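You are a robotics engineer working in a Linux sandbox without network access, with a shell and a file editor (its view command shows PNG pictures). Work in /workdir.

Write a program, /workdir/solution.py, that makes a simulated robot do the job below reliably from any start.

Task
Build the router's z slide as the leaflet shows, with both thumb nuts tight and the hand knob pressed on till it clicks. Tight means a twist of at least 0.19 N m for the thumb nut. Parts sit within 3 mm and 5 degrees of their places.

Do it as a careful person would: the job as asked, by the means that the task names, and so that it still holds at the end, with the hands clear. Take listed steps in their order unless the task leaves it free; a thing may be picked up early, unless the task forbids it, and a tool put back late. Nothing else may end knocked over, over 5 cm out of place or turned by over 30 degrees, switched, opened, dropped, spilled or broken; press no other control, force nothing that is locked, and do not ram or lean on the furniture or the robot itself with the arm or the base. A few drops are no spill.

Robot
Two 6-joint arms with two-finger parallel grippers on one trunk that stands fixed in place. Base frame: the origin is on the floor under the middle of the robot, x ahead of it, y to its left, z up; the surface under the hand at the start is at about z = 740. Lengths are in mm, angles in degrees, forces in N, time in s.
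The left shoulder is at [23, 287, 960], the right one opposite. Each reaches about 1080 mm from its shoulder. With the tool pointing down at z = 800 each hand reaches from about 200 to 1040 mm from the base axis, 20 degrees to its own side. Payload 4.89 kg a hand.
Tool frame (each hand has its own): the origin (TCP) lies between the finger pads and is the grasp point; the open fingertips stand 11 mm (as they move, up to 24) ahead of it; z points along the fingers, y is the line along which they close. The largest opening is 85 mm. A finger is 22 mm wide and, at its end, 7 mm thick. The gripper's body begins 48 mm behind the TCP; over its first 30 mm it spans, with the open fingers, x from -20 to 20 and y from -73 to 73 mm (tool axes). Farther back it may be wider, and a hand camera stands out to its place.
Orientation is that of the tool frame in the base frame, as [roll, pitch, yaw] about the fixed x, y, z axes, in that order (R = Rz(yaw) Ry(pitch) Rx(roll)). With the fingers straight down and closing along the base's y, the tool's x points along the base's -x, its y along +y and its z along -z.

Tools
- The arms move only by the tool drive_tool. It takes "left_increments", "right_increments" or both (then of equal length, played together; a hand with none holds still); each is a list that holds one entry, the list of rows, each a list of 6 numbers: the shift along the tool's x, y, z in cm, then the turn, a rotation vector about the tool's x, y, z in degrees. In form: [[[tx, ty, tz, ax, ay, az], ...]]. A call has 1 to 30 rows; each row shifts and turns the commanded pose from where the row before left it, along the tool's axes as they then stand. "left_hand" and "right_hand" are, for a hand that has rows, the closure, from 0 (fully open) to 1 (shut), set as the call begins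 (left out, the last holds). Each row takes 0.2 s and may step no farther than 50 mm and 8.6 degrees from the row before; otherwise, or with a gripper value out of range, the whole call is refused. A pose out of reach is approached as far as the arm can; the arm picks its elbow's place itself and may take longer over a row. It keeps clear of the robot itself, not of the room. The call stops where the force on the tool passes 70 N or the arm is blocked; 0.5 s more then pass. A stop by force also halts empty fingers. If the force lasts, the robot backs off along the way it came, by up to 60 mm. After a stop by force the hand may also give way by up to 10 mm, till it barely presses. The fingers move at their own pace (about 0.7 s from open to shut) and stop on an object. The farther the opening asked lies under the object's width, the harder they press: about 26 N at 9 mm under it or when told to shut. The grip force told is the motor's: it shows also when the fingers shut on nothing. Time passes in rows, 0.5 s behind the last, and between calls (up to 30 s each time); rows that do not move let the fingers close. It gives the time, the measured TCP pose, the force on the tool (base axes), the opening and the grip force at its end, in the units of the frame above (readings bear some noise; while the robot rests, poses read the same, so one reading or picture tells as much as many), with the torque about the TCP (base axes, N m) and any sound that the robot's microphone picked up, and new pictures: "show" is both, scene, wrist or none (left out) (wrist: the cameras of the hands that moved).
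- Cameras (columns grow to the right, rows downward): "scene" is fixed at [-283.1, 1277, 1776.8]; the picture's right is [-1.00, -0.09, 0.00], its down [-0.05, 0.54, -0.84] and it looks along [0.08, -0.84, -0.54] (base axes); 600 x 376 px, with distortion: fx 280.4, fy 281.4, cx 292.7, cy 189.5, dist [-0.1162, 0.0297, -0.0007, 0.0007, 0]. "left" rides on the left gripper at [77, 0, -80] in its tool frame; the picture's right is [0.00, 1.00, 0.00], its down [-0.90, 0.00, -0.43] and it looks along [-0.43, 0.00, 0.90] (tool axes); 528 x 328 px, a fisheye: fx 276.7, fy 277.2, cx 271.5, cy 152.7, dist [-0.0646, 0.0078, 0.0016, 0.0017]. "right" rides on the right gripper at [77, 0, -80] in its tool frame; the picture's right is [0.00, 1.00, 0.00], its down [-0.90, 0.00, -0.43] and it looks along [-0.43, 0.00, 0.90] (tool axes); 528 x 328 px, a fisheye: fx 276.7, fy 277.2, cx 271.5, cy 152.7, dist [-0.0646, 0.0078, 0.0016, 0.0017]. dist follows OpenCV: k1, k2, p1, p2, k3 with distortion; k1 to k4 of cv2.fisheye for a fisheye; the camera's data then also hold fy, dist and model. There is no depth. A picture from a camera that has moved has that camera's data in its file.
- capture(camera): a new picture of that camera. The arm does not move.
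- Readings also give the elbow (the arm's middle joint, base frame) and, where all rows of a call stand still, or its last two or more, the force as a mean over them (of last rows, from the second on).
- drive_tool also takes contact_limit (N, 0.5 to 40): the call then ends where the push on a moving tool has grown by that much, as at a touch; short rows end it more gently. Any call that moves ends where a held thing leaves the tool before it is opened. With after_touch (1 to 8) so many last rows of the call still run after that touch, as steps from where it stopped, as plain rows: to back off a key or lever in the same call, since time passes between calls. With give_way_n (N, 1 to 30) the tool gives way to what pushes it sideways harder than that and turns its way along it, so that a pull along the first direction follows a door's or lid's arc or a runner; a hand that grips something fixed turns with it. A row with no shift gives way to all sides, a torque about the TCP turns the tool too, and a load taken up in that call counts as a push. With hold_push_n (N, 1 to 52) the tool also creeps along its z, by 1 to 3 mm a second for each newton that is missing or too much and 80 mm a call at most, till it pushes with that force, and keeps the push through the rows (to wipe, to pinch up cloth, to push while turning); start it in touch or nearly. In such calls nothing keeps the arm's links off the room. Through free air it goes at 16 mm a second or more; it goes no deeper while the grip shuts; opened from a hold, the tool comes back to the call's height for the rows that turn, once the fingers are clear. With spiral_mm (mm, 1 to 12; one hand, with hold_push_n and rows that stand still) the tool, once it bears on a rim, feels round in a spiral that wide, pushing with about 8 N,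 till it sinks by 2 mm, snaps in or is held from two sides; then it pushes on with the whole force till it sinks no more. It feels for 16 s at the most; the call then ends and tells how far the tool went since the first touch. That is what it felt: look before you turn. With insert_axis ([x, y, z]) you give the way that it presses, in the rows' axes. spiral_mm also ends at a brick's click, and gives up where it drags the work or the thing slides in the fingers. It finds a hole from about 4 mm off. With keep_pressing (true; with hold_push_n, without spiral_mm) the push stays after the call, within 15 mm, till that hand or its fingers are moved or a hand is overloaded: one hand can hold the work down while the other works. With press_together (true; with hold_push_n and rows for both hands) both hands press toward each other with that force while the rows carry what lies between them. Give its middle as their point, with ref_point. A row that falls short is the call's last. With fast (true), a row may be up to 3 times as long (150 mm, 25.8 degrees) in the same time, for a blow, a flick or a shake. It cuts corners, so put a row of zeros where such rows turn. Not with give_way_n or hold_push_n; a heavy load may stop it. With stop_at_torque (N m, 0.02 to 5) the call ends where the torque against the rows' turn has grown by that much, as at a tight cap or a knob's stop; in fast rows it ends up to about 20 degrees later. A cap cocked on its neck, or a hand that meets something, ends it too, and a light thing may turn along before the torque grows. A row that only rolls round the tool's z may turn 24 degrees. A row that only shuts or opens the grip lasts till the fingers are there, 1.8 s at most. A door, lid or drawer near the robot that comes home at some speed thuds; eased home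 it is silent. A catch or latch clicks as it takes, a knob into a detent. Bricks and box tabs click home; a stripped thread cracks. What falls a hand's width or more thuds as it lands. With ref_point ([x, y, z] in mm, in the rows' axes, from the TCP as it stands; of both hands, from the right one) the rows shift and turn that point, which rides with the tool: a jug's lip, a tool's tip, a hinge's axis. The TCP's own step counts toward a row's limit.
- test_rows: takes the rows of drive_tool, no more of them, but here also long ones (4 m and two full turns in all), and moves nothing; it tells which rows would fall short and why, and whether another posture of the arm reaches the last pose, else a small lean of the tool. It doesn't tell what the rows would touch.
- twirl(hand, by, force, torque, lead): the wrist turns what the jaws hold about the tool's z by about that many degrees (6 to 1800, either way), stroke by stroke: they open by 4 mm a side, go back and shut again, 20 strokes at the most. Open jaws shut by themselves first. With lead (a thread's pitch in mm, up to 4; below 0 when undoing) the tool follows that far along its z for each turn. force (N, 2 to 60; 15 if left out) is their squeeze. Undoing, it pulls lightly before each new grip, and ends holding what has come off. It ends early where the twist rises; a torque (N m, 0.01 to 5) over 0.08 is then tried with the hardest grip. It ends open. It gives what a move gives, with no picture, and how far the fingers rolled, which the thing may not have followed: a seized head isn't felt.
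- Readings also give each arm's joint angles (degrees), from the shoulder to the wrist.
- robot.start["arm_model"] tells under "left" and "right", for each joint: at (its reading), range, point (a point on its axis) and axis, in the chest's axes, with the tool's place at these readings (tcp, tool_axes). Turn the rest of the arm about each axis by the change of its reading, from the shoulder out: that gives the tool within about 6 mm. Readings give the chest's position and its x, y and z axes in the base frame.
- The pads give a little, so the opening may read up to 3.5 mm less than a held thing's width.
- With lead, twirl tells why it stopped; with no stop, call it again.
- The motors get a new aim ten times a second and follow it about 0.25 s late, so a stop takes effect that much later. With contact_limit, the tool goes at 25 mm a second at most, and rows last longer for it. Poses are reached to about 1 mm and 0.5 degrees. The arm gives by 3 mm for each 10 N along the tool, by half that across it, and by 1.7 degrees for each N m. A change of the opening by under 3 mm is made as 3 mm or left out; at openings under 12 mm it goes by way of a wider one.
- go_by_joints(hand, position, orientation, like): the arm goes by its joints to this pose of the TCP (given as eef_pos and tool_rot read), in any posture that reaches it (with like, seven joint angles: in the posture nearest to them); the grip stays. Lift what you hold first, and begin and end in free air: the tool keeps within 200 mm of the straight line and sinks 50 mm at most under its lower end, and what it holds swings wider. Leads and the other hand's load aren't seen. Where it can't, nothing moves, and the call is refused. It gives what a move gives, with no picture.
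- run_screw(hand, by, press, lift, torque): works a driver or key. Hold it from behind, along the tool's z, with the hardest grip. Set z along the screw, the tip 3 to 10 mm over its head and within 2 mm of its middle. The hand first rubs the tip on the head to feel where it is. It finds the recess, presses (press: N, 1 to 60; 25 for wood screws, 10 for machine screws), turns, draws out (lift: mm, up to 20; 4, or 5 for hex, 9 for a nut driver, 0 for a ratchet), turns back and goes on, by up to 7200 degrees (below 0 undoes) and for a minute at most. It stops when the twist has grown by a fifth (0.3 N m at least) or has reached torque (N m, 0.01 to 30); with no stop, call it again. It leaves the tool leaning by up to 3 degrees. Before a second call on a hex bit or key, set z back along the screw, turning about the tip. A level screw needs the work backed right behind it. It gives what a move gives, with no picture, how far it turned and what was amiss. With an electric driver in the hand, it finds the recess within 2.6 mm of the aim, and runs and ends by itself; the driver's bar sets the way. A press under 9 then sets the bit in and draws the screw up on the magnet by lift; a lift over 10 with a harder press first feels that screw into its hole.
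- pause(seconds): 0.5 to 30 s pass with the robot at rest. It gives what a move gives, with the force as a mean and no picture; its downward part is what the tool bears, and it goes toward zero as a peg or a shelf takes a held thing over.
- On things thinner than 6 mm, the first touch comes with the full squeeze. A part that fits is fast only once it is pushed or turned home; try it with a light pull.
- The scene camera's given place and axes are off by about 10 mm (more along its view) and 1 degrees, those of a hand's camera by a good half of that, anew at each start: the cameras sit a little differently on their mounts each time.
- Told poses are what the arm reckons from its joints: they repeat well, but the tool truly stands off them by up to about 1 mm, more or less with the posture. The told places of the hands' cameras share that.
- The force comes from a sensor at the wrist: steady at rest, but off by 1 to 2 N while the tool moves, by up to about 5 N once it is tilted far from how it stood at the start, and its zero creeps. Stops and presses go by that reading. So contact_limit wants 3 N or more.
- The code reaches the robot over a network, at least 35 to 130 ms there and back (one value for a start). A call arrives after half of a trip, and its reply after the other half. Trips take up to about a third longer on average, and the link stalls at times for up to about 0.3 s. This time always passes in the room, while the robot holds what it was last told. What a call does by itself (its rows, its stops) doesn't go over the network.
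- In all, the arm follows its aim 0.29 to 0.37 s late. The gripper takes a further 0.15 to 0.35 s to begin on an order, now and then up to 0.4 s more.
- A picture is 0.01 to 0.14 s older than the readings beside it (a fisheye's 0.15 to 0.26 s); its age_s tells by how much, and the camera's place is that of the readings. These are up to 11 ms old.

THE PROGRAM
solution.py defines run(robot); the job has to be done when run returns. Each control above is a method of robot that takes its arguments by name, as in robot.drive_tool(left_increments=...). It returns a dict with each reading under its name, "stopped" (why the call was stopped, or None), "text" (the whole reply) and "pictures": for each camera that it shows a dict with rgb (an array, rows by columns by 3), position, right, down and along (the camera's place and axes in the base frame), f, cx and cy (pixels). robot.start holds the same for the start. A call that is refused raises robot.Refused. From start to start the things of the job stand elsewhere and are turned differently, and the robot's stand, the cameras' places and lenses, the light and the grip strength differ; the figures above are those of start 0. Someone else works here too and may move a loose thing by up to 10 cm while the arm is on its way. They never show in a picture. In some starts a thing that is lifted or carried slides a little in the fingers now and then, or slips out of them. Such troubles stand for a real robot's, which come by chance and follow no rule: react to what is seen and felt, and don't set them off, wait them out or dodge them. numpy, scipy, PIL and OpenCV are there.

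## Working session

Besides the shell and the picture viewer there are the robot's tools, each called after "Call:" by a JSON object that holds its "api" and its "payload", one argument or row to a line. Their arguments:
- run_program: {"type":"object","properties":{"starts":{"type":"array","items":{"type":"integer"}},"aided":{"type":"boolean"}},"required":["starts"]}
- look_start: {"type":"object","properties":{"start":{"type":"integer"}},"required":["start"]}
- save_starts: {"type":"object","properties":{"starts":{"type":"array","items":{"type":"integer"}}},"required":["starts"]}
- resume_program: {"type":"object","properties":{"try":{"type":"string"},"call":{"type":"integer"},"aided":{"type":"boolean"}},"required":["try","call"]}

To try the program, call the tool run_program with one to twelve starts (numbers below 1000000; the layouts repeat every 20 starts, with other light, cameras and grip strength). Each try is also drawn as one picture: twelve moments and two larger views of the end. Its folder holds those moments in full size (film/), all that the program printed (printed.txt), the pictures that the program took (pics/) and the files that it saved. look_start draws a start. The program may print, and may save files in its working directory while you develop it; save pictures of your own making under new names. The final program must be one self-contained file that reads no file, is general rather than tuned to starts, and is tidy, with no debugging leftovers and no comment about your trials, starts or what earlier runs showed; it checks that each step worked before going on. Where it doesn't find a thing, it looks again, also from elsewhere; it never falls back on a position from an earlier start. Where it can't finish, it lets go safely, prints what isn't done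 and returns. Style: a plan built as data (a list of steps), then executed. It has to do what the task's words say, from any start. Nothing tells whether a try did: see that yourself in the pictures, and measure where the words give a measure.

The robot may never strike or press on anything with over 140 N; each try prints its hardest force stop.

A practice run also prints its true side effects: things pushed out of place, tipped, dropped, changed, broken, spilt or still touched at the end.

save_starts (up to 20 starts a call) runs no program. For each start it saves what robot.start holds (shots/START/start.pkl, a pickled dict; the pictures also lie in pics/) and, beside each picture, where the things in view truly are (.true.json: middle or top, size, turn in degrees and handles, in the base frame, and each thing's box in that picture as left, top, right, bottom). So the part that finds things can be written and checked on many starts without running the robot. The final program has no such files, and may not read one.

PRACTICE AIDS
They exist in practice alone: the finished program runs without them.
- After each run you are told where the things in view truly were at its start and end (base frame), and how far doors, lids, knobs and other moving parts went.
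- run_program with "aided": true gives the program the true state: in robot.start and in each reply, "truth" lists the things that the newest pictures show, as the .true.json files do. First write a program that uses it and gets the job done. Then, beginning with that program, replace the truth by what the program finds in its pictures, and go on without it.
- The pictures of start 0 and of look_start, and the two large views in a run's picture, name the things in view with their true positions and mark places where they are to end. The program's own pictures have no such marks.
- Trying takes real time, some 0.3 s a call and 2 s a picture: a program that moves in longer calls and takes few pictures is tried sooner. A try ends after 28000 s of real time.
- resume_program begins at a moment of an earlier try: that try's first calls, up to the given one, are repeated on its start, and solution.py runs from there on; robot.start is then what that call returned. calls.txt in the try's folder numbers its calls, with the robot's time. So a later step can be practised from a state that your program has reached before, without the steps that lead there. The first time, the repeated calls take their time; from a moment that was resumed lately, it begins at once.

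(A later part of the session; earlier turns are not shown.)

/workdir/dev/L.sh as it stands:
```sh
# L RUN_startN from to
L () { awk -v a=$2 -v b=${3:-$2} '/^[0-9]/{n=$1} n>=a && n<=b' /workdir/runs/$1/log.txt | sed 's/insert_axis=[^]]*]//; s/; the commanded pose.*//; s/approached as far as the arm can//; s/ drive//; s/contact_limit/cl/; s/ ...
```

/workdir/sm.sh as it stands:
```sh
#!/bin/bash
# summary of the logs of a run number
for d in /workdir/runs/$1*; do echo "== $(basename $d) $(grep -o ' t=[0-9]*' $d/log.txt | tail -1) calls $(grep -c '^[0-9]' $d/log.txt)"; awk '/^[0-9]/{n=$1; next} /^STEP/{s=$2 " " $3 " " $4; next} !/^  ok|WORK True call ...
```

Call:
{"api": "run_program", "payload": {
  "starts": [150,151,152,153,154,155,156,157,158,159],
  "aided": true
}}

```text
start 150: the program ran to its end; ended at 1864 s after 611 calls; force stops 0; side effects: none; picture: runs/049_start150/film.png
truly, at the start (base frame, mm): ball bearing middle [856.0, -105.0, 752.0], turned -101.0 degrees; guide rod middle [895.0, 370.0, 809.0], turned -90.0 degrees; rubber buffer middle [713.0, -226.0, 745.0], turned -61.0 degrees; flanged bush middle [756.0, -167.0, 757.0], turned 114.0 degrees; ball bearing middle [890.0, -60.0, 760.0], turned -90.0 degrees; guide rod middle [895.0, 260.0, 809.0], turned -90.0 degrees; rubber buffer middle [950.0, -169.0, 745.0], turned -91.0 degrees; flanged bush middle [754.0, -37.0, 757.0], turned -132.0 degrees; carriage middle [737.0, 158.0, 754.0], turned 81.0 degrees; lead screw middle [895.0, 315.0, 816.0], turned -90.0 degrees; top bridge middle [702.0, 338.0, 747.0], turned -57.0 degrees; spacer middle [669.0, -121.0, 745.0], turned -155.0 degrees; thumb nut middle [930.0, 3.0, 748.0], turned -5.0 degrees;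 thumb nut middle [644.0, 57.0, 748.0], turned -131.0 degrees; hand knob middle [825.0, -242.0, 750.0], turned -98.0 degrees
truly, at the end (base frame, mm): ball bearing middle [845.0, 100.0, 878.0], turned -151.0 degrees; guide rod middle [845.0, 134.0, 817.0], turned -157.0 degrees; flanged bush middle [845.0, 134.0, 803.0], turned 30.0 degrees; guide rod middle [845.0, 66.0, 817.0], turned -21.0 degrees; rubber buffer middle [845.0, 66.0, 779.0], turned -3.0 degrees; flanged bush middle [845.0, 66.0, 803.0], turned 162.0 degrees; carriage middle [845.0, 100.0, 798.0], turned 89.0 degrees; lead screw middle [845.0, 100.0, 837.0], turned -90.0 degrees; top bridge middle [845.0, 100.0, 873.0], turned -90.0 degrees; spacer middle [845.0, 100.0, 887.0], turned 137.0 degrees; thumb nut middle [845.0, 162.0, 887.0], turned -127.0 degrees; thumb nut middle [845.0, 38.0, 887.0], turned 128.0 degrees; hand knob middle [845.0, 100.0, 902.0], turned -37.0 degrees
truly, parts that move: flat box lid flap turns from 90 (shut) to 0 (open) degrees: 0 at the start, 0 to 0 on the way, 0 at the end; flat box right lid wing turns from 90 (shut) to 0 (open) degrees: 0 at the start, 0 to 0 on the way, 0 at the end; flat box lid turns from 90 (shut) to 0 (open) degrees: 0 at the start, 0 to 0 on the way, 0 at the end

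start 151: the program ran to its end; ended at 1655 s after 572 calls; force stops 0; side effects: none; picture: runs/049_start151/film.png
truly, at the start (base frame, mm): ball bearing middle [740.0, -127.0, 752.0], turned -90.0 degrees; guide rod middle [795.0, 320.0, 809.0], turned -90.0 degrees; rubber buffer middle [836.0, -10.0, 745.0], turned 58.0 degrees; flanged bush middle [642.0, -175.0, 757.0], turned -119.0 degrees; ball bearing middle [788.0, -126.0, 756.0], turned -93.0 degrees; guide rod middle [795.0, 210.0, 809.0], turned -90.0 degrees; rubber buffer middle [617.0, -32.0, 745.0], turned 96.0 degrees; flanged bush middle [679.0, -36.0, 757.0], turned 65.0 degrees; carriage middle [644.0, 67.0, 754.0], turned -51.0 degrees; lead screw middle [795.0, 265.0, 816.0], turned -90.0 degrees; top bridge middle [638.0, 242.0, 747.0], turned -42.0 degrees; spacer middle [534.0, -67.0, 745.0], turned -50.0 degrees; thumb nut middle [672.0, -279.0, 748.0], turned -106.0 degrees; thumb nut middle [607.0, -107.0, 748.0], turned 51.0 degrees; hand knob middle [935.0, -257.0, 750.0], turned -12.0 degrees
truly, at the end (base frame, mm): guide rod middle [745.0, 84.0, 817.0], turned -157.0 degrees; rubber buffer middle [745.0, 15.0, 779.0], turned 104.0 degrees; flanged bush middle [745.0, 84.0, 803.0], turned -43.0 degrees; ball bearing middle [745.0, 50.0, 878.0], turned -91.0 degrees; guide rod middle [745.0, 16.0, 817.0], turned -157.0 degrees; flanged bush middle [745.0, 16.0, 803.0], turned 123.0 degrees; carriage middle [745.0, 50.0, 798.0], turned -91.0 degrees; lead screw middle [745.0, 50.0, 837.0], turned -90.0 degrees; top bridge middle [746.0, 50.0, 873.0], turned -90.0 degrees; spacer middle [745.0, 50.0, 887.0], turned 18.0 degrees; thumb nut middle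 [745.0, 112.0, 887.0], turned -72.0 degrees; thumb nut middle [745.0, -12.0, 887.0], turned 81.0 degrees; hand knob middle [745.0, 50.0, 902.0], turned 56.0 degrees; flat box right lid wing middle [618.0, 714.0, 741.0], turned to 0.0 degrees (shut 90.0, open 0.0); flat box lid flap middle [720.0, 620.0, 741.0], turned to 0.0 degrees (shut 90.0, open 0.0)
truly, parts that move: flat box right lid wing turns from 90 (shut) to 0 (open) degrees: 0 at the start, 0 to 0 on the way, 0 at the end; flat box lid flap turns from 90 (shut) to 0 (open) degrees: 0 at the start, 0 to 0 on the way, 0 at the end

start 152: the program ran to its end; ended at 1743 s after 617 calls; force stops 0; side effects: none; picture: runs/049_start152/film.png
truly, at the start (base frame, mm): ball bearing middle [582.0, -198.0, 752.0], turned -86.0 degrees; guide rod middle [645.0, 270.0, 809.0], turned -90.0 degrees; rubber buffer middle [763.0, -78.0, 745.0], turned -88.0 degrees; flanged bush middle [678.0, 64.0, 757.0], turned 40.0 degrees; ball bearing middle [630.0, -196.0, 752.0], turned -81.0 degrees; guide rod middle [645.0, 160.0, 809.0], turned -90.0 degrees; rubber buffer middle [494.0, -142.0, 745.0], turned -121.0 degrees; flanged bush middle [821.0, -295.0, 757.0], turned -161.0 degrees; carriage middle [425.0, 304.0, 754.0], turned 72.0 degrees; lead screw middle [645.0, 215.0, 816.0], turned -90.0 degrees; top bridge middle [573.0, 380.0, 747.0], turned 41.0 degrees; spacer middle [468.0, 12.0, 745.0], turned 116.0 degrees; thumb nut middle [391.0, 68.0, 748.0], turned 133.0 degrees; thumb nut middle [387.0, -242.0, 748.0], turned 52.0 degrees; hand knob middle [514.0, 109.0, 750.0], turned -120.0 degrees
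truly, at the end (base frame, mm): guide rod middle [595.0, 34.0, 817.0], turned -150.0 degrees; rubber buffer middle [595.0, -34.0, 779.0], turned 3.0 degrees; flanged bush middle [595.0, -34.0, 803.0], turned 85.0 degrees; ball bearing middle [596.0, 0.0, 878.0], turned -81.0 degrees; guide rod middle [595.0, -34.0, 817.0], turned -166.0 degrees; flanged bush middle [595.0, 34.0, 803.0], turned -88.0 degrees; carriage middle [595.0, 0.0, 798.0], turned 90.0 degrees; lead screw middle [595.0, 0.0, 837.0], turned -90.0 degrees; top bridge middle [596.0, 0.0, 873.0], turned 90.0 degrees; spacer middle [596.0, 0.0, 887.0], turned 50.0 degrees; thumb nut middle [595.0, -62.0, 887.0], turned 32.0 degrees; thumb nut middle [595.0, 62.0, 887.0], turned 42.0 degrees; hand knob middle [595.0, 0.0, 902.0], turned 172.0 degrees; flat box lid flap middle [570.0, 570.0, 741.0], turned to 0.0 degrees (shut 90.0, open 0.0); flat box right lid wing middle [468.0, 664.0, 741.0], turned to 0.0 degrees (shut 90.0, open 0.0); flat box lid middle [570.0, 667.0, 741.0], turned to 0.0 degrees (shut 90.0, open 0.0)
truly, parts that move: flat box lid flap turns from 90 (shut) to 0 (open) degrees: 0 at the start, 0 to 0 on the way, 0 at the end; flat box right lid wing turns from 90 (shut) to 0 (open) degrees: 0 at the start, 0 to 0 on the way, 0 at the end; flat box lid turns from 90 (shut) to 0 (open) degrees: 0 at the start, 0 to 0 on the way, 0 at the end; flat box left lid wing turns from 90 (shut) to 0 (open) degrees: 0 at the start, 0 to 0 on the way, 0 at the end; flat box back wall turns from 90 (shut) to 0 (open) degrees: -0 at the start, -0 to -0 on the way, -0 at the end; flat box right back ear turns from 90 (shut) to 0 (open) degrees: 0 at the start, 0 to 0 on the way, 0 at the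 end

start 153: the program ran to its end; ended at 1717 s after 592 calls; force stops 0; side effects: none; picture: runs/049_start153/film.png
truly, at the start (base frame, mm): ball bearing middle [764.0, -207.0, 752.0], turned -76.0 degrees; guide rod middle [795.0, 270.0, 809.0], turned -90.0 degrees; rubber buffer middle [602.0, 73.0, 745.0], turned -154.0 degrees; flanged bush middle [872.0, -256.0, 757.0], turned -12.0 degrees; ball bearing middle [790.0, -160.0, 760.0], turned -90.0 degrees; guide rod middle [795.0, 160.0, 809.0], turned -90.0 degrees; rubber buffer middle [653.0, -97.0, 745.0], turned -72.0 degrees; flanged bush middle [642.0, -216.0, 757.0], turned -21.0 degrees; carriage middle [910.0, 273.0, 754.0], turned 145.0 degrees; lead screw middle [795.0, 215.0, 816.0], turned -90.0 degrees; top bridge middle [646.0, 225.0, 747.0], turned 79.0 degrees; spacer middle [846.0, -212.0, 745.0], turned -160.0 degrees; thumb nut middle [670.0, -40.0, 748.0], turned 121.0 degrees; thumb nut middle [878.0, 34.0, 748.0], turned 136.0 degrees; hand knob middle [667.0, -268.0, 750.0], turned 86.0 degrees
truly, at the end (base frame, mm): ball bearing middle [745.0, 0.0, 878.0], turned 7.0 degrees; guide rod middle [745.0, 34.0, 817.0], turned -25.0 degrees; flanged bush middle [745.0, 34.0, 803.0], turned 77.0 degrees; guide rod middle [745.0, -34.0, 817.0], turned -149.0 degrees; flanged bush middle [745.0, -34.0, 803.0], turned 59.0 degrees; carriage middle [745.0, 0.0, 798.0], turned 90.0 degrees; lead screw middle [745.0, 0.0, 837.0], turned -90.0 degrees; top bridge middle [745.0, 0.0, 873.0], turned 90.0 degrees; spacer middle [745.0, 0.0, 887.0], turned -81.0 degrees; thumb nut middle [745.0, 62.0, 887.0], turned 158.0 degrees; thumb nut middle [745.0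, -62.0, 887.0], turned 34.0 degrees; hand knob middle [745.0, 0.0, 902.0], turned 149.0 degrees; flat box right lid wing middle [618.0, 664.0, 741.0], turned to 0.0 degrees (shut 90.0, open 0.0); flat box lid flap middle [720.0, 570.0, 741.0], turned to 0.0 degrees (shut 90.0, open 0.0)
truly, parts that move: flat box right lid wing turns from 90 (shut) to 0 (open) degrees: 0 at the start, 0 to 0 on the way, 0 at the end; flat box lid flap turns from 90 (shut) to 0 (open) degrees: 0 at the start, 0 to 0 on the way, 0 at the end; flat box right back ear turns from 90 (shut) to 0 (open) degrees: 0 at the start, 0 to 0 on the way, 0 at the end; flat box lid turns from 90 (shut) to 0 (open) degrees: 0 at the start, 0 to 0 on the way, 0 at the end

start 154: the program ran to its end; ended at 1936 s after 693 calls; force stops 0; side effects: none; picture: runs/049_start154/film.png
truly, at the start (base frame, mm): ball bearing middle [701.0, -99.0, 752.0], turned -82.0 degrees; guide rod middle [745.0, 370.0, 809.0], turned -90.0 degrees; rubber buffer middle [594.0, 22.0, 745.0], turned 80.0 degrees; flanged bush middle [855.0, -63.0, 757.0], turned 49.0 degrees; ball bearing middle [704.0, -57.0, 752.0], turned -84.0 degrees; guide rod middle [745.0, 260.0, 809.0], turned -90.0 degrees; rubber buffer middle [775.0, -2.0, 745.0], turned 92.0 degrees; flanged bush middle [589.0, -26.0, 757.0], turned -17.0 degrees; carriage middle [509.0, 252.0, 754.0], turned -120.0 degrees; lead screw middle [745.0, 315.0, 816.0], turned -90.0 degrees; top bridge middle [638.0, 273.0, 747.0], turned 96.0 degrees; spacer middle [525.0, -47.0, 745.0], turned -29.0 degrees; thumb nut middle [588.0, -234.0, 748.0], turned 116.0 degrees; thumb nut middle [492.0, 167.0, 748.0], turned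 103.0 degrees; hand knob middle [521.0, -180.0, 750.0], turned -44.0 degrees
truly, at the end (base frame, mm): ball bearing middle [695.0, 100.0, 878.0], turned -15.0 degrees; guide rod middle [695.0, 134.0, 817.0], turned -167.0 degrees; rubber buffer middle [695.0, 65.0, 779.0], turned -2.0 degrees; flanged bush middle [695.0, 134.0, 803.0], turned 138.0 degrees; guide rod middle [695.0, 66.0, 817.0], turned -149.0 degrees; flanged bush middle [695.0, 66.0, 803.0], turned 68.0 degrees; carriage middle [695.0, 99.0, 798.0], turned -90.0 degrees; lead screw middle [695.0, 100.0, 837.0], turned -80.0 degrees; top bridge middle [695.0, 100.0, 873.0], turned 90.0 degrees; spacer middle [695.0, 100.0, 887.0], turned 39.0 degrees; thumb nut middle [695.0, 162.0, 887.0], turned 139.0 degrees; thumb nut middle [695.0, 38.0, 887.0], turned 6.0 degrees; hand knob middle [695.0, 100.0, 902.0], turned 23.0 degrees; motor terminal middle [670.0, -649.0, 761.0], turned -90.0 degrees; motor terminal middle [670.0, -695.0, 761.0], turned -90.0 degrees; flat box lid flap middle [670.0, 670.0, 741.0], turned to 0.0 degrees (shut 90.0, open 0.0)
truly, parts that move: flat box lid flap turns from 90 (shut) to 0 (open) degrees: 0 at the start, 0 to 0 on the way, 0 at the end; flat box right lid wing turns from 90 (shut) to 0 (open) degrees: 0 at the start, 0 to 0 on the way, 0 at the end

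start 155: the program ran to its end; ended at 1909 s after 642 calls; force stops 0; side effects: none; picture: runs/049_start155/film.png
truly, at the start (base frame, mm): ball bearing middle [775.0, -103.0, 752.0], turned -80.0 degrees; guide rod middle [795.0, 370.0, 809.0], turned -90.0 degrees; rubber buffer middle [585.0, -101.0, 745.0], turned 166.0 degrees; flanged bush middle [632.0, 110.0, 757.0], turned 9.0 degrees; ball bearing middle [734.0, -103.0, 754.0], turned -104.0 degrees; guide rod middle [795.0, 260.0, 809.0], turned -90.0 degrees; rubber buffer middle [766.0, -247.0, 745.0], turned -7.0 degrees; flanged bush middle [636.0, 28.0, 757.0], turned -72.0 degrees; carriage middle [661.0, 327.0, 754.0], turned 72.0 degrees; lead screw middle [795.0, 315.0, 816.0], turned -90.0 degrees; top bridge middle [601.0, 213.0, 747.0], turned 177.0 degrees; spacer middle [562.0, -21.0, 745.0], turned -156.0 degrees; thumb nut middle [806.0, 164.0, 748.0], turned 159.0 degrees; thumb nut middle [751.0, -14.0, 748.0], turned -33.0 degrees; hand knob middle [573.0, 104.0, 750.0], turned -14.0 degrees
truly, at the end (base frame, mm): ball bearing middle [745.0, 100.0, 878.0], turned -6.0 degrees; guide rod middle [745.0, 134.0, 817.0], turned -157.0 degrees; flanged bush middle [745.0, 66.0, 803.0], turned -61.0 degrees; guide rod middle [745.0, 66.0, 817.0], turned -154.0 degrees; rubber buffer middle [745.0, 66.0, 779.0], turned 65.0 degrees; flanged bush middle [745.0, 134.0, 803.0], turned -156.0 degrees; carriage middle [745.0, 100.0, 798.0], turned 90.0 degrees; lead screw middle [745.0, 100.0, 837.0], turned -90.0 degrees; top bridge middle [745.0, 100.0, 873.0], turned 90.0 degrees; spacer middle [745.0, 100.0, 887.0], turned -89.0 degrees; thumb nut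 middle [745.0, 38.0, 887.0], turned -162.0 degrees; thumb nut middle [745.0, 162.0, 887.0], turned 137.0 degrees; hand knob middle [745.0, 100.0, 902.0], turned -81.0 degrees; motor terminal middle [720.0, -649.0, 761.0], turned -90.0 degrees
truly, parts that move: flat box lid flap turns from 90 (shut) to 0 (open) degrees: 0 at the start, 0 to 0 on the way, 0 at the end; flat box right lid wing turns from 90 (shut) to 0 (open) degrees: 0 at the start, 0 to 0 on the way, 0 at the end

start 156: the program ran to its end; ended at 2135 s after 736 calls; force stops 0; side effects: none; picture: runs/049_start156/film.png
truly, at the start (base frame, mm): ball bearing middle [737.0, -205.0, 754.0], turned -75.0 degrees; guide rod middle [745.0, 270.0, 809.0], turned -90.0 degrees; rubber buffer middle [463.0, -142.0, 745.0], turned 12.0 degrees; flanged bush middle [528.0, -145.0, 757.0], turned 173.0 degrees; ball bearing middle [697.0, -162.0, 755.0], turned -91.0 degrees; guide rod middle [745.0, 160.0, 809.0], turned -90.0 degrees; rubber buffer middle [808.0, -133.0, 745.0], turned 134.0 degrees; flanged bush middle [572.0, -194.0, 757.0], turned -58.0 degrees; carriage middle [560.0, -12.0, 754.0], turned -102.0 degrees; lead screw middle [745.0, 215.0, 816.0], turned -90.0 degrees; top bridge middle [826.0, 173.0, 747.0], turned 99.0 degrees; spacer middle [807.0, -89.0, 745.0], turned -46.0 degrees; thumb nut middle [816.0, -31.0, 748.0], turned -133.0 degrees; thumb nut middle [607.0, -138.0, 748.0], turned 175.0 degrees; hand knob middle [522.0, -235.0, 750.0], turned 179.0 degrees
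truly, at the end (base frame, mm): guide rod middle [695.0, 34.0, 817.0], turned -149.0 degrees; flanged bush middle [695.0, -34.0, 803.0], turned -105.0 degrees; ball bearing middle [695.0, 0.0, 878.0], turned -121.0 degrees; guide rod middle [695.0, -34.0, 817.0], turned 158.0 degrees; flanged bush middle [695.0, 34.0, 803.0], turned -148.0 degrees; carriage middle [696.0, 0.0, 798.0], turned -90.0 degrees; lead screw middle [695.0, 0.0, 837.0], turned -55.0 degrees; top bridge middle [695.0, 0.0, 873.0], turned 90.0 degrees; spacer middle [695.0, 0.0, 887.0], turned 6.0 degrees; thumb nut middle [695.0, -62.0, 887.0], turned -141.0 degrees; thumb nut middle [695.0, 62.0, 887.0], turned -151.0 degrees; hand knob middle [695.0, 0.0, 902.0], turned -113.0 degrees; flat box right lid wing middle [568.0, 664.0, 741.0], turned to 0.0 degrees (shut 90.0, open 0.0); flat box lid flap middle [670.0, 570.0, 741.0], turned to 0.0 degrees (shut 90.0, open 0.0); flat box lid middle [670.0, 667.0, 741.0], turned to 0.0 degrees (shut 90.0, open 0.0); flat box right back ear middle [558.0, 770.0, 741.0], turned to 0.0 degrees (shut 90.0, open 0.0)
truly, parts that move: flat box right lid wing turns from 90 (shut) to 0 (open) degrees: 0 at the start, 0 to 0 on the way, 0 at the end; flat box lid flap turns from 90 (shut) to 0 (open) degrees: 0 at the start, 0 to 0 on the way, 0 at the end; flat box left lid wing turns from 90 (shut) to 0 (open) degrees: 0 at the start, 0 to 0 on the way, 0 at the end; flat box lid turns from 90 (shut) to 0 (open) degrees: 0 at the start, 0 to 0 on the way, 0 at the end; flat box right back ear turns from 90 (shut) to 0 (open) degrees: 0 at the start, 0 to 0 on the way, 0 at the end

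start 157: the program ran to its end; ended at 1839 s after 624 calls; force stops 0; side effects: none; picture: runs/049_start157/film.png
truly, at the start (base frame, mm): ball bearing middle [699.0, -117.0, 752.0], turned -97.0 degrees; guide rod middle [745.0, 320.0, 809.0], turned -90.0 degrees; rubber buffer middle [807.0, -229.0, 745.0], turned 54.0 degrees; flanged bush middle [535.0, -147.0, 757.0], turned 71.0 degrees; ball bearing middle [740.0, -110.0, 760.0], turned -90.0 degrees; guide rod middle [745.0, 210.0, 809.0], turned -90.0 degrees; rubber buffer middle [580.0, 114.0, 745.0], turned -135.0 degrees; flanged bush middle [630.0, 28.0, 757.0], turned 63.0 degrees; carriage middle [869.0, 233.0, 754.0], turned 28.0 degrees; lead screw middle [745.0, 265.0, 816.0], turned -90.0 degrees; top bridge middle [597.0, 205.0, 747.0], turned -17.0 degrees; spacer middle [775.0, -56.0, 745.0], turned -178.0 degrees; thumb nut middle [534.0, 84.0, 748.0], turned -5.0 degrees; thumb nut middle [775.0, -12.0, 748.0], turned 119.0 degrees; hand knob middle [508.0, 22.0, 750.0], turned -65.0 degrees
truly, at the end (base frame, mm): guide rod middle [695.0, 84.0, 817.0], turned -170.0 degrees; rubber buffer middle [695.0, 15.0, 779.0], turned 120.0 degrees; flanged bush middle [695.0, 84.0, 803.0], turned 164.0 degrees; ball bearing middle [696.0, 50.0, 878.0], turned -90.0 degrees; guide rod middle [695.0, 16.0, 817.0], turned -157.0 degrees; flanged bush middle [695.0, 16.0, 803.0], turned -47.0 degrees; carriage middle [695.0, 49.0, 798.0], turned 90.0 degrees; lead screw middle [695.0, 50.0, 837.0], turned -90.0 degrees; top bridge middle [696.0, 50.0, 873.0], turned -90.0 degrees; spacer middle [695.0, 50.0, 887.0], turned -177.0 degrees; thumb nut middle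 [695.0, 112.0, 887.0], turned -111.0 degrees; thumb nut middle [695.0, -12.0, 887.0], turned 82.0 degrees; hand knob middle [695.0, 50.0, 902.0], turned -132.0 degrees; flat box right lid wing middle [568.0, 714.0, 741.0], turned to 0.0 degrees (shut 90.0, open 0.0); flat box lid flap middle [670.0, 620.0, 741.0], turned to 0.0 degrees (shut 90.0, open 0.0); motor terminal middle [670.0, -699.0, 761.0], turned -90.0 degrees
truly, parts that move: flat box right lid wing turns from 90 (shut) to 0 (open) degrees: 0 at the start, 0 to 0 on the way, 0 at the end; flat box lid flap turns from 90 (shut) to 0 (open) degrees: 0 at the start, 0 to 0 on the way, 0 at the end; flat box lid turns from 90 (shut) to 0 (open) degrees: 0 at the start, 0 to 0 on the way, 0 at the end

start 158: the program ran to its end; ended at 1715 s after 571 calls; force stops 0; side effects: none; picture: runs/049_start158/film.png
truly, at the start (base frame, mm): ball bearing middle [782.0, -187.0, 752.0], turned -89.0 degrees; guide rod middle [845.0, 270.0, 809.0], turned -90.0 degrees; rubber buffer middle [737.0, -144.0, 745.0], turned 96.0 degrees; flanged bush middle [692.0, -145.0, 757.0], turned -37.0 degrees; ball bearing middle [830.0, -179.0, 752.0], turned -86.0 degrees; guide rod middle [845.0, 160.0, 809.0], turned -90.0 degrees; rubber buffer middle [648.0, -71.0, 745.0], turned -80.0 degrees; flanged bush middle [913.0, -171.0, 757.0], turned 79.0 degrees; carriage middle [641.0, 217.0, 754.0], turned -94.0 degrees; lead screw middle [845.0, 215.0, 816.0], turned -90.0 degrees; top bridge middle [742.0, 142.0, 747.0], turned 66.0 degrees; thumb nut middle [723.0, -325.0, 748.0], turned -86.0 degrees; thumb nut middle [902.0, -249.0, 748.0], turned -6.0 degrees; hand knob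 middle [687.0, -257.0, 750.0], turned -72.0 degrees
truly, at the end (base frame, mm): ball bearing middle [795.0, 0.0, 878.0], turned -85.0 degrees; guide rod middle [795.0, 34.0, 817.0], turned -155.0 degrees; flanged bush middle [795.0, -34.0, 803.0], turned 38.0 degrees; flanged bush middle [795.0, 34.0, 803.0], turned 152.0 degrees; carriage middle [795.0, 0.0, 798.0], turned -90.0 degrees; lead screw middle [795.0, 0.0, 837.0], turned -78.0 degrees; top bridge middle [795.0, 0.0, 873.0], turned 90.0 degrees; spacer middle [795.0, 0.0, 887.0], turned 142.0 degrees; thumb nut middle [795.0, 62.0, 887.0], turned -48.0 degrees; thumb nut middle [795.0, -62.0, 887.0], turned 23.0 degrees; hand knob middle [795.0, 0.0, 902.0], turned -5.0 degrees
truly, parts that move: flat box right lid wing turns from 90 (shut) to 0 (open) degrees: 0 at the start, 0 to 0 on the way, 0 at the end; flat box lid flap turns from 90 (shut) to 0 (open) degrees: 0 at the start, 0 to 0 on the way, 0 at the end

start 159: the program ran to its end; ended at 1707 s after 568 calls; force stops 0; side effects: none; picture: runs/049_start159/film.png
truly, at the start (base frame, mm): ball bearing middle [738.0, -148.0, 752.0], turned -96.0 degrees; guide rod middle [795.0, 320.0, 809.0], turned -90.0 degrees; rubber buffer middle [586.0, -119.0, 745.0], turned -79.0 degrees; flanged bush middle [555.0, -293.0, 757.0], turned -160.0 degrees; ball bearing middle [783.0, -156.0, 754.0], turned -74.0 degrees; guide rod middle [795.0, 210.0, 809.0], turned -90.0 degrees; rubber buffer middle [752.0, -67.0, 745.0], turned -60.0 degrees; flanged bush middle [599.0, -171.0, 757.0], turned -83.0 degrees; carriage middle [857.0, 96.0, 754.0], turned 94.0 degrees; lead screw middle [795.0, 265.0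, 816.0], turned -90.0 degrees; top bridge middle [637.0, 348.0, 747.0], turned -32.0 degrees; spacer middle [603.0, 138.0, 745.0], turned 34.0 degrees; thumb nut middle [828.0, 11.0, 748.0], turned 10.0 degrees; thumb nut middle [664.0, -174.0, 748.0], turned -137.0 degrees; hand knob middle [688.0, 164.0, 750.0], turned -142.0 degrees
truly, at the end (base frame, mm): guide rod middle [745.0, 84.0, 817.0], turned -23.0 degrees; flanged bush middle [745.0, 84.0, 803.0], turned -71.0 degrees; ball bearing middle [744.0, 50.0, 878.0], turned -69.0 degrees; guide rod middle [745.0, 16.0, 817.0], turned -158.0 degrees; rubber buffer middle [745.0, 15.0, 779.0], turned -47.0 degrees; flanged bush middle [745.0, 16.0, 803.0], turned -8.0 degrees; carriage middle [745.0, 50.0, 798.0], turned 90.0 degrees; lead screw middle [745.0, 50.0, 837.0], turned -90.0 degrees; top bridge middle [744.0, 50.0, 873.0], turned -90.0 degrees; thumb nut middle [745.0, -12.0, 887.0], turned -27.0 degrees; thumb nut middle [745.0, 112.0, 887.0], turned -106.0 degrees; hand knob middle [745.0, 50.0, 902.0], turned -141.0 degrees; flat box right lid wing middle [618.0, 714.0, 741.0], turned to 0.0 degrees (shut 90.0, open 0.0); flat box lid flap middle [720.0, 620.0, 741.0], turned to 0.0 degrees (shut 90.0, open 0.0)
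truly, parts that move: flat box right lid wing turns from 90 (shut) to 0 (open) degrees: 0 at the start, 0 to 0 on the way, 0 at the end; flat box lid flap turns from 90 (shut) to 0 (open) degrees: 0 at the start, 0 to 0 on the way, 0 at the end; flat box lid turns from 90 (shut) to 0 (open) degrees: 0 at the start, 0 to 0 on the way, 0 at the end
```

```bash
cd /workdir; ./sm.sh 049 120 10; cp -r src old/src_ctx10b 2>/dev/null
```

```text
== 049_start150  t=1863 calls 611
43 MOVE right pick [924 1 770 15 16] a 0 w 26.0 place [679 100 770 0 16] cost 13
50 MOVE right pick [924 1 770 22 16] a 0 w 26.0 place [639 230 770 0 16] cost 13
126 [first guide rod] HELD [ 2.2 -0.9 -1.1] m 0.60 rod [845.2 63.1 860.7] T0/0 err [ 0.2 -0.9 0.7]
611 [hand knob ] The z slide is built.
== 049_start151  t=1655 calls 572
103 [first guide rod] HELD [ 2.1 -0.3 2.1] m 0.64 rod [743.2 18.2 857.7] T0/1 err [-0.8 0.2 -2.3]
174 [first buffer ] HELD [ 0.5 0.1 -1.9] m 0.37 buffer [743.7 15.9 898.7] T2/2 err [-0.3 -1.1 0.7]
236 [carriage ] HELD [-1.1 -0.7 1. ] m 0.64 carriage [743.8 48.9 905. ] T0/0 err [-1.2 -0.1 -1. ]
572 [hand knob ] The z slide is built.
== 049_start152  t=1743 calls 617
101 [first guide rod] HELD [-1.3 0.2 2.3] m 0.58 rod [595. -36.7 857.3] T1/0 err [ 0. -1.7 -1.7]
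167 [first buffer ] first buffer: the jaws do not hold the buffer
179 SEAT 0.00 dz None None
253 [second buffer ] HELD [-2. 0.1 0.6] m 0.54 buffer [595.3 29.5 896.4] T0/1 err [ 0.3 -2.5 -0.6]
386 [lead screw ] HELD [ 1.6 -1. -1. ] m 0.59 screw [594. -2.2 905.1] T1/0 err [-1. -1.2 1.1]
456 [upper bearing ] HELD [ 0.7 0.2 -1.8] m 0.61 bearing [595.5 -1.2 923.7] T3/0 err [ 0.5 -1.2 0.7]
490 [first thumb nut] HELD [-1.9 -0.2 0.2] m 0.68 nut [595.5 -65.1 913.2] T1/1 err [ 0.5 -2.1 0.2]
605 [hand knob ] HELD [-1.7 -0.4 0.8] m 0.60 knob [595.8 -3.8 928.6] T2/1 err [ 0.8 -1.8 -0.4]
617 The z slide is built.
== 049_start153  t=1716 calls 592
43 MOVE right pick [666 -41 769 0 8] a 0 w 26.0 place [580 0 769 0 8] cost 10
52 MOVE right pick [670 -41 768 0 0] a 0 w 26.0 place [543 -40 768 0 0] cost 8
89 [lower bearing ] HELD [ 0.5 0.5 -1.7] m 0.51 bearing [744. -1.2 793.7] T1/1 err [-1. -0.2 0.7]
156 [second guide rod] HELD [0. 0.4 2.8] m 0.45 rod [743.2 34.2 857.2] T0/0 err [-0.8 -0.8 -2.8]
258 [carriage ] HELD [-2.3 -1.3 1.7] m 0.61 carriage [741.4 -2.2 904.1] T0/0 err [-1.6 -0.2 -0.9]
392 [top bridge ] HELD [0. 1.3 1.3] m 0.61 bridge [742.5 0.6 925.2] T0/0 err [-1.5 -0.4 -0.8]
427 [upper bearing ] HELD [ 0.6 0.1 -1.7] m 0.56 bearing [743.8 -1.2 924.4] T1/1 err [-0.2 -1.2 1.4]
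579 [hand knob ] HELD [4.9 0.2 2. ] m 0.42 knob [742.7 -4.8 926.7] T2/1 err [-2.3 -5.8 -2.3]
592 The z slide is built.
== 049_start154  t=1936 calls 693
187 [second buffer ] EXAM 0.10 buffer [773.3 -2.4 745. ] T0/0 err [-54.7 51.6 -0. ]
255 [carriage ] carriage: stopped in row 10 (left hand): the held thing left the tool
266 SEAT 0.00 dz None None
300 carriage: stopped in row 3 (left hand): the held thing left the tool
311 SEAT 0.00 dz None None
455 [lead screw ] HELD [-0.9 0.3 1.5] m 0.64 screw [693.9 100.2 903.2] T0/0 err [-1.1 -0.8 -0.8]
679 [hand knob ] HELD [-0.3 -0.1 -3.7] m 0.48 knob [695.3 98.7 932.9] T2/0 err [ 0.3 -1.3 0.9]
693 The z slide is built.
== 049_start155  t=1908 calls 642
43 MOVE right pick [751 -17 770 90 16] a 4 w 26.0 place [543 230 770 0 16] cost 18
53 MOVE right pick [751 -17 770 90 16] a 4 w 26.0 place [ 543 -200 770 0 16] cost 18
66 NO MOVE
77 MOVE left pick [816 162 770 -8 -24] a 0 w 26.0 place [ 635 -170 770 0 -24] cost 15
207 [first buffer ] EXAM 0.00 buffer [ 584.9 -101.2 745. ] T0/0 err [ 45.9 -46.2 -0. ]
311 [carriage ] HELD [-0.4 -1.1 1.6] m 0.54 carriage [746.3 100. 903.7] T1/0 err [ 0.3 1. -1.3]
642 [hand knob ] The z slide is built.
== 049_start156  t=2135 calls 736
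52 [lower bearing ] EXAM 0.00 bearing [ 697. -160.8 756.1] T19/17 err [-40. 44.2 2.1]
106 [first guide rod] first guide rod: stopped in row 15 (left hand): the held thing left the tool
116 SEAT 0.14 dz 15.3 None
398 [lead screw ] PRESS screw -5.3
404 PRESS screw -9.2
404 lead screw: the screw is felt -9 mm over its seat
411 SEAT 0.00 dz None None
428 MISSING 1
463 MOVE left pick [781 40 771 -35 -16] a 15 w 8.0 place [528 0 771 0 -16] cost 11
503 HELD [-1. 0.1 2.6] m 0.50 screw [697.5 -0.5 902.6] T0/0 err [ 1.5 0.5 -1.4]
== 049_start157  t=1839 calls 624
142 [second guide rod] HELD [1.5 0.1 1.3] m 0.58 rod [694.7 86.8 858.3] T1/0 err [-0.3 0.8 -0.7]
171 [first buffer ] first buffer: stopped in row 2 (left hand): the held thing left the tool
183 SEAT 0.00 dz None None
356 [second bush ] HELD [-1.3 0.3 1.4] m 0.62 bush [693.5 85.9 907.5] T1/0 err [-0.5 0.9 0.5]
461 [upper bearing ] HELD [ 1.1 0.4 -1.6] m 0.54 bearing [693.2 50. 923.8] T3/2 err [-0.8 0. 0.8]
624 [hand knob ] The z slide is built.
== 049_start158  t=1715 calls 571
571 [hand knob ] The z slide is built.
== 049_start159  t=1706 calls 568
102 [first guide rod] HELD [ 1.7 -0.2 2.1] m 0.50 rod [742.1 17.7 858. ] T0/0 err [-0.9 0.7 -2. ]
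135 [second guide rod] HELD [-1.3 0.8 0.8] m 0.38 rod [742.8 85. 858.9] T1/0 err [-0.2 0. -1.1]
373 [top bridge ] HELD [-1.6 -1. 1.2] m 0.63 bridge [742.1 48.9 924.8] T0/0 err [-0.9 -0.1 -1.2]
568 [hand knob ] The z slide is built.
```

```bash
cd /workdir && source dev/L.sh; L 049_start156 380 404 | cut -c1-210; L 049_start153 572 590 | cut -c1-200
```

```text
380 l d=[-0,-0,8] t=938.1 p=[747,214,908] r=[179,-0,179] f=[0,-0,0] w=20.0 g=0.1 
381 l cl=7 d=[-0,-0,34] t=940.9 p=[747,214,873] r=[179,-0,179] f=[0,0,0] w=20.0 g=0.0 [screw [745,215,816] -90/0] 
382 l hand=1.0 d=[0,0,0] t=942.4 p=[747,214,873] r=[179,-0,179] f=[0,0,0] w=8.0 g=27.9 [screw [745,215,816] -90/0] 
383 l d=[0,0,-40] t=944.1 p=[747,214,914] r=[179,-0,179] f=[-0,-0,-1] w=8.0 g=27.6 [screw [745,215,832] -91/0] 
384 l d=[50,-215,-48] t=950.1 p=[696,-0,961] r=[-180,0,179] f=[0,0,-0] w=8.0 g=27.4 [screw [706,-2,875] -99/10] 
385 r hand=0.0 d=[-343,162,145] t=955.0 p=[657,-108,999] r=[179,38,-110] f=[-1,-0,-0] w=84.8 g=0.0 
386 r PIC look_at check_held new
387 l PIC check_held new put_in
388 r d=[348,-138,-159] t=960.0 p=[419,-470,1019] r=[-180,0,-180] f=[-0,-0,-0] w=84.8 g=0.2 
  ok HELD [ 0.1 -0.   0. ] m 0.21 screw [696.1  -0.9 904] T0/10 err [-9.9  1.1 29]
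389 l d=[-0,-0,19] t=966.4 p=[696,-1,942] r=[-180,0,179] f=[0,0,0] w=8.0 g=28.1 [screw [708,-2,856] -100/12] 
390 l cl=6.0 d=[-0,-0,41] t=969.0 p=[696,-1,933] r=[-180,-0,179] f=[0,0,1] w=8.0 g=27.5 [screw [709,-2,848] -100/14] row 10 (left hand): TOUCH
391 l hold_push_n=10 spiral_mm=5  d=[0,0,0] t=987.0 p=[694,3,915] r=[-180,-0,179] f=[0,-0,-0] w=8.0 g=28.1 [screw [717,2,835] -100/22] the left tool went since the first touch: [-2,5,-8
392 l cl=6.0 d=[-0,0,41] t=990.9 p=[693,3,896] r=[-179,0,179] f=[0,0,1] w=8.0 g=28.1 [screw [716,2,816] -100/22] row 17 (left hand): TOUCH
  WORK True calls 3 left -1.9
393 l hand=0.82 d=[0,0,0] t=992.2 p=[693,3,896] r=[-179,0,179] f=[0,0,0] w=14.8 g=0.1 [rod [695,34,817] -149/0] 
394 l d=[0,0,-42] t=993.8 p=[693,3,938] r=[-179,0,179] f=[0,0,0] w=15.2 g=0.0 
395 l hand=1.0 d=[-2,-5,-0] t=995.6 p=[696,-1,939] r=[-179,0,179] f=[0,0,0] w=0.0 g=21.6 
396 l hand=1.0 d=[0,0,0] t=996.5 p=[696,-1,939] r=[-179,0,179] f=[-0,0,0] w=0.0 g=21.9 
397 l cl=6 d=[-0,-0,15] t=1000.5 p=[696,-1,923] r=[-179,0,179] f=[0,0,0] w=0.0 g=22.0 
398 l d=[0,0,-10] t=1001.7 p=[696,-1,933] r=[-179,0,179] f=[0,0,-0] w=0.0 g=22.3 
  PRESS screw -5.3
399 l d=[0,0,-39] t=1003.2 p=[696,-1,972] r=[-179,-0,179] f=[0,0,-0] w=0.0 g=22.4 
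400 l hand=1.0 d=[0,0,0] t=1004.4 p=[696,-1,972] r=[-179,0,179] f=[0,0,-0] w=0.0 g=22.1 
401 l hand=1.0 d=[0,0,0] t=1005.3 p=[696,-1,972] r=[-179,0,179] f=[0,0,0] w=0.0 g=21.9 
402 l cl=14 d=[-0,-0,27] t=1011.9 p=[696,-1,944] r=[-179,0,179] f=[0,0,1] w=0.0 g=21.8 
403 l cl=14 d=[-0,0,24] t=1017.8 p=[697,-1,919] r=[-179,0,179] f=[0,0,0] w=0.0 g=22.3 
404 l d=[0,0,-10] t=1019.0 p=[696,-1,929] r=[-179,-0,179] f=[0,0,-0] w=0.0 g=21.4 
  PRESS screw -9.2
lead screw: the screw is felt -9 mm over its seat
572 r hand=1.0 d=[0,0,0] t=1662.1 p=[666,-268,769] r=[179,-0,179] f=[-0,-0,-0] w=38.0 g=31.3 [knob [667,-268,750] 86/1] 
573 r d=[0,0,-17] t=1663.4 p=[666,-267,785] r=[179,-0,179] f=[-0,-0,-1] w=38.0 g=31.7 [knob [667,-268,766] 86/1] 
574 r d=[-197,173,-163] t=1669.4 p=[744,-0,948] r=[179,0,-112] f=[-0,-0,-0] w=38.0 g=31.9 [knob [744,1,930] 153/1] 
575 r d=[0,-0,0] t=1670.5 p=[744,-0,948] r=[179,0,-112] f=[-0,-0,-0] w=38.0 g=31.4 [knob [745,1,930] 153/1] 
576 l hand=0.0 d=[-410,57,124] t=1675.8 p=[784,109,1025] r=[179,38,70] f=[3,-1,0] w=85.1 g=0.0 
577 l PIC look_at check_held new
578 r PIC check_held new put_in
579 l d=[401,-95,-131] t=1681.5 p=[419,469,1019] r=[-180,0,-179] f=[2,-0,-0] w=85.1 g=0.1 
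  HELD [4.9 0.2 2. ] m 0.42 knob [742.7  -4.8 926] T2/1 err [-2.3 -5.8 -2]
580 r d=[-4,-0,7] t=1683.4 p=[746,4,941] r=[179,0,-112] f=[-0,-1,-0] w=38.0 g=31.5 [knob [747,5,922] 153/1] 
581 r cl=6.0 d=[0,0,37] t=1685.8 p=[747,3,934] r=[179,0,-112] f=[-0,-0,-0] w=38.0 g=31.6 [knob [747,5,915] 153/1] row 9 (right hand): TOUCH
582 r hold_push_n=10 spiral_mm=5  d=[0,0,0] t=1694.8 p=[745,0,925] r=[-179,0,-112] f=[-0,-0,0] w=38.0 g=31.4 [knob [746,1,907] 152/7] the right tool went since the first touch: [-1,-4,-
  WORK True calls 2 left -4.0
583 r hand=0.47 d=[0,0,0] t=1696.0 p=[745,0,925] r=[-179,0,-112] f=[-0,-0,-0] w=44.8 g=0.1 [knob [745,0,903] 149/0] 
584 r d=[-0,-0,-21] t=1697.2 p=[746,0,946] r=[-179,0,-112] f=[-0,-0,-1] w=44.8 g=0.1 [knob [745,0,903] 149/0] 
585 r hand=1.0 d=[1,1,-0] t=1698.8 p=[744,-0,946] r=[-179,0,-112] f=[-0,-0,-1] w=0.0 g=24.3 [knob [745,0,903] 149/0] 
586 r hand=1.0 d=[0,0,0] t=1699.7 p=[744,-0,946] r=[-179,0,-112] f=[-0,-0,-0] w=0.0 g=25.0 [knob [745,0,903] 149/0] 
587 r cl=30 d=[0,0,24] t=1705.5 p=[745,-0,935] r=[-179,0,-112] f=[-3,-2,25] w=0.0 g=22.1 [knob [746,0,902] 149/0] heard: snap
588 r d=[-0,0,-10] t=1706.6 p=[744,-0,935] r=[-179,0,-112] f=[-1,-1,7] w=0.0 g=21.6 [knob [745,0,902] 149/0] 
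  ok PRESS knob -1.3
589 r d=[-0,0,-19] t=1707.9 p=[744,-0,950] r=[-179,0,-112] f=[-0,-0,-0] w=0.0 g=24.5 [knob [745,0,902] 149/0] 
590 r hand=0.0 d=[24,17,-47] t=1710.9 p=[704,-15,994] r=[179,19,-159] f=[-1,-0,-1] w=85.1 g=0.1 
```

```bash
cd /workdir && sed -n '/^class Eyes/,$p' src/c_2find.py | sed -n '/def confirm/,$p'; grep -h "HELD" runs/03[78]*/log.txt runs/049*/log.txt runs/039*/log.txt runs/041*/log.txt| awk '{for(i=1;i<=NF;i++) if($i=="m") {m=$(i+1); k=$(i+2)}; if (m<0.36) print}' | cut -c1-130
```

```text
    def confirm(self, arm, part):
        """Looks at the part from just over it, and corrects its place for this arm."""
        views, others = [arm.look()], near(part, self.bench.things(but=part))
        seen, quality = fit_edges(part, views, [2, 2, 0, 0, 0, spin_of(part) / 10], others, (7, 5, 3, 2, 1.5))
        if quality * colour_match(seen, views, others) < 0.25 or np.linalg.norm(seen.pos - part.pos) > 5:
            raise Mishap(f"the {part.kind} is no longer where it was")
        part.pos, part.rot = seen.pos, seen.rot

    # -- parts in the hand and in their places

    def check_held(self, arm):
        """Looks with both cameras how the part sits in the jaws."""
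        other = self.bench.other(arm)
        lines = (arm.pose[3] + turn for turn in ((70, -70) if arm.held.is_long else (0,)))
        yaw = np.clip(min(((line + 55 * other.sign + 90) % 180 - 90 for line in lines), key=abs), -55, 55) - 55 * other.sign
        beside = self.look_at(other, arm.held.carried_by(arm.pos, arm.rot).pos, 250, yaw, 64)
        own = arm.look()
        self.bench.park(other)
        for view in beside:
            view.eye = view.eye + arm.base.pos - other.base.pos
        arm.held = in_jaws(arm.held, own, beside, arm.fingers + self.bench.things())

    def over_seat(self, step):
        """The step's part, if it is seen in its place or on the way down to it. A rod's height shows only roughly."""
        arm = self.arm_for(seated(step, self.bench.fixtures["base"]).pos)
        seat, views = seated(step, arm.base), []
        others, lowest = near(seat, self.bench.things()), -NUT_RUN * (step.then == "tighten")
        for yaw, slant, least in ((20, 45, 0.4), (-20, 45, 0.38), (0, 30, 0.35)):
            self.bench.parts.append(seat)
            views += self.look_at(arm, seat.pos, 200, yaw, slant)
            self.bench.parts.remove(seat)
            merit, part = Sighting(0, None)
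            for above in np.arange(lowest, step.mouth + seat.half_height - step.seat + 2, 3):
                guess = seated(step, arm.base, above)
                if views and colour_match(guess, views, others) > 0.4:
                    seen, quality = fit_edges(guess, views, [1, 1, 1.5, 0, 0, spin_of(guess) / 10], others, (4, 3, 2, 1.5))
                    merit, part = best_of([Sighting(merit, part), Sighting(quality * colour_match(seen, views, others), seen)])
            if merit > least and part.pos[2] > seat.pos[2] + lowest - 3:
                return seat if step.part == "rod" and part.pos[2] < seat.pos[2] + 10 else part
        return None

  ok HELD [-1.1 -0.2 -0.7] m 0.34 buffer [594.9 -33.2 897.1] T5/1 err [-0.1  0.8  0.1]
  ok HELD [-0.6  0.  -1.4] m 0.31 buffer [595.2  34.5 898.1] T5/1 err [ 0.2 -0.5  1.1]
  ok HELD [-0.5  0.  -0.2] m 0.31 buffer [695.5  35.  898. ] T1/1 err [-0.5  0.  -0. ]
  HELD [ 1.7  0.1 -1.3] m 0.35 buffer [794.7  85.5 898.4] T2/0 err [-0.3  0.5  0.4]
  HELD [-0.3 -0.  -1.6] m 0.33 buffer [694.4  66.7 898. ] T5/1 err [ 0.4 -0.3  1. ]
  ok HELD [ 0.   0.1 -0.4] m 0.31 buffer [694.6 133.6 898.3] T4/0 err [0.6 0.6 0.3]
  HELD [ 0.6 -0.1 -3.1] m 0.35 buffer [744.9 -35.6 899.6] T9/4 err [-0.1 -0.6  1.6]
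  ok HELD [-0.4 -0.  -0. ] m 0.35 buffer [745.1  33.9 897.3] T4/0 err [ 0.1 -0.1  0.3]
  HELD [-1.6 -0.1 -0.4] m 0.30 buffer [844.7 131.6 896.3] T1/2 err [-0.3 -0.4  0.3]
  HELD [ 1.2 -0.  -1.8] m 0.34 buffer [594.6 -35.6 898.3] T2/2 err [-0.4 -1.6  1.3]
  HELD [ 1.8 -0.  -1.6] m 0.32 buffer [595.   32.2 898.3] T0/1 err [ 0.  -1.8  1.3]
  ok HELD [ 1.  0. -0.] m 0.34 buffer [744.6 -34.4 896.9] T1/0 err [-0.4 -0.4 -0.1]
  HELD [-1.9  0.  -0.4] m 0.30 buffer [744.4  36.6 896.8] T4/1 err [-0.6  1.6 -0.2]
  ok HELD [ 1.2  0.1 -0.8] m 0.35 buffer [744.4  64.6 897.3] T0/0 err [-0.6 -0.4  1.3]
  HELD [1.1 0.1 1.7] m 0.34 buffer [696.5  17.8 895.8] T3/0 err [ 0.5  0.8 -0.2]
  ok HELD [ 0.8  0.  -0.9] m 0.31 buffer [694.6  82.9 897.9] T1/0 err [-0.4 -0.1  0.9]
  HELD [ 1.4  0.1 -2.5] m 0.33 buffer [795.3  32.3 899.5] T3/1 err [-0.7 -1.7  1.5]
  ok HELD [-1.5 -0.1  0.1] m 0.35 spacer [742.8  48.3 923.5] T2/0 err [-0.2  0.3 -0.5]
  ok HELD [ 0.1  0.1 -1.3] m 0.32 buffer [846.3 133.5 897.6] T0/1 err [ 0.3 -0.5  1.6]
  ok HELD [-1.   0.  -0.1] m 0.34 buffer [744. -34. 897.] T3/0 err [-0.  0.  0.]
  ok HELD [-0.9  0.1 -1.3] m 0.32 buffer [744.5  33.7 897.8] T4/0 err [-0.5 -0.3  0.8]
  ok HELD [ 0.5 -0.1 -1.4] m 0.33 buffer [694.1 131.8 898.3] T3/0 err [ 0.1 -2.2  1.3]
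  ok HELD [ 0.2  0.1 -0.9] m 0.35 buffer [744.7  66.  898.2] T4/0 err [-0.3 -0.   0.2]
  ok HELD [-0.8 -0.1 -0.9] m 0.31 buffer [745.6 134.3 897.5] T0/0 err [0.6 0.3 0.5]
  ok HELD [ 0.8  0.1 -1.2] m 0.35 buffer [697.7  32.8 897.9] T3/1 err [ 0.7 -1.2  0.9]
  ok HELD [ 0.1 -0.   0. ] m 0.21 screw [696.1  -0.9 904.3] T0/10 err [-9.9  1.1 29.3]
  ok HELD [-0.4 -0.  -0.8] m 0.31 buffer [694.2  84.7 897.9] T3/0 err [-0.8  0.7  0.9]
  HELD [ 1.8  0.1 -0.8] m 0.35 buffer [796.   17.4 897.8] T2/1 err [-0.   0.4  0.8]
  ok HELD [-0.   0.   0.2] m 0.35 buffer [845.  134.3 896. ] T1/2 err [-0.  -0.7 -0. ]
  ok HELD [-0.4  0.1 -1.1] m 0.34 buffer [594.8  33.4 898.1] T2/0 err [-0.2 -0.6  1.1]
  ok HELD [ 0.6  0.  -0.3] m 0.34 buffer [744.4 133.7 897.4] T1/0 err [-0.6 -0.3  0.4]
```

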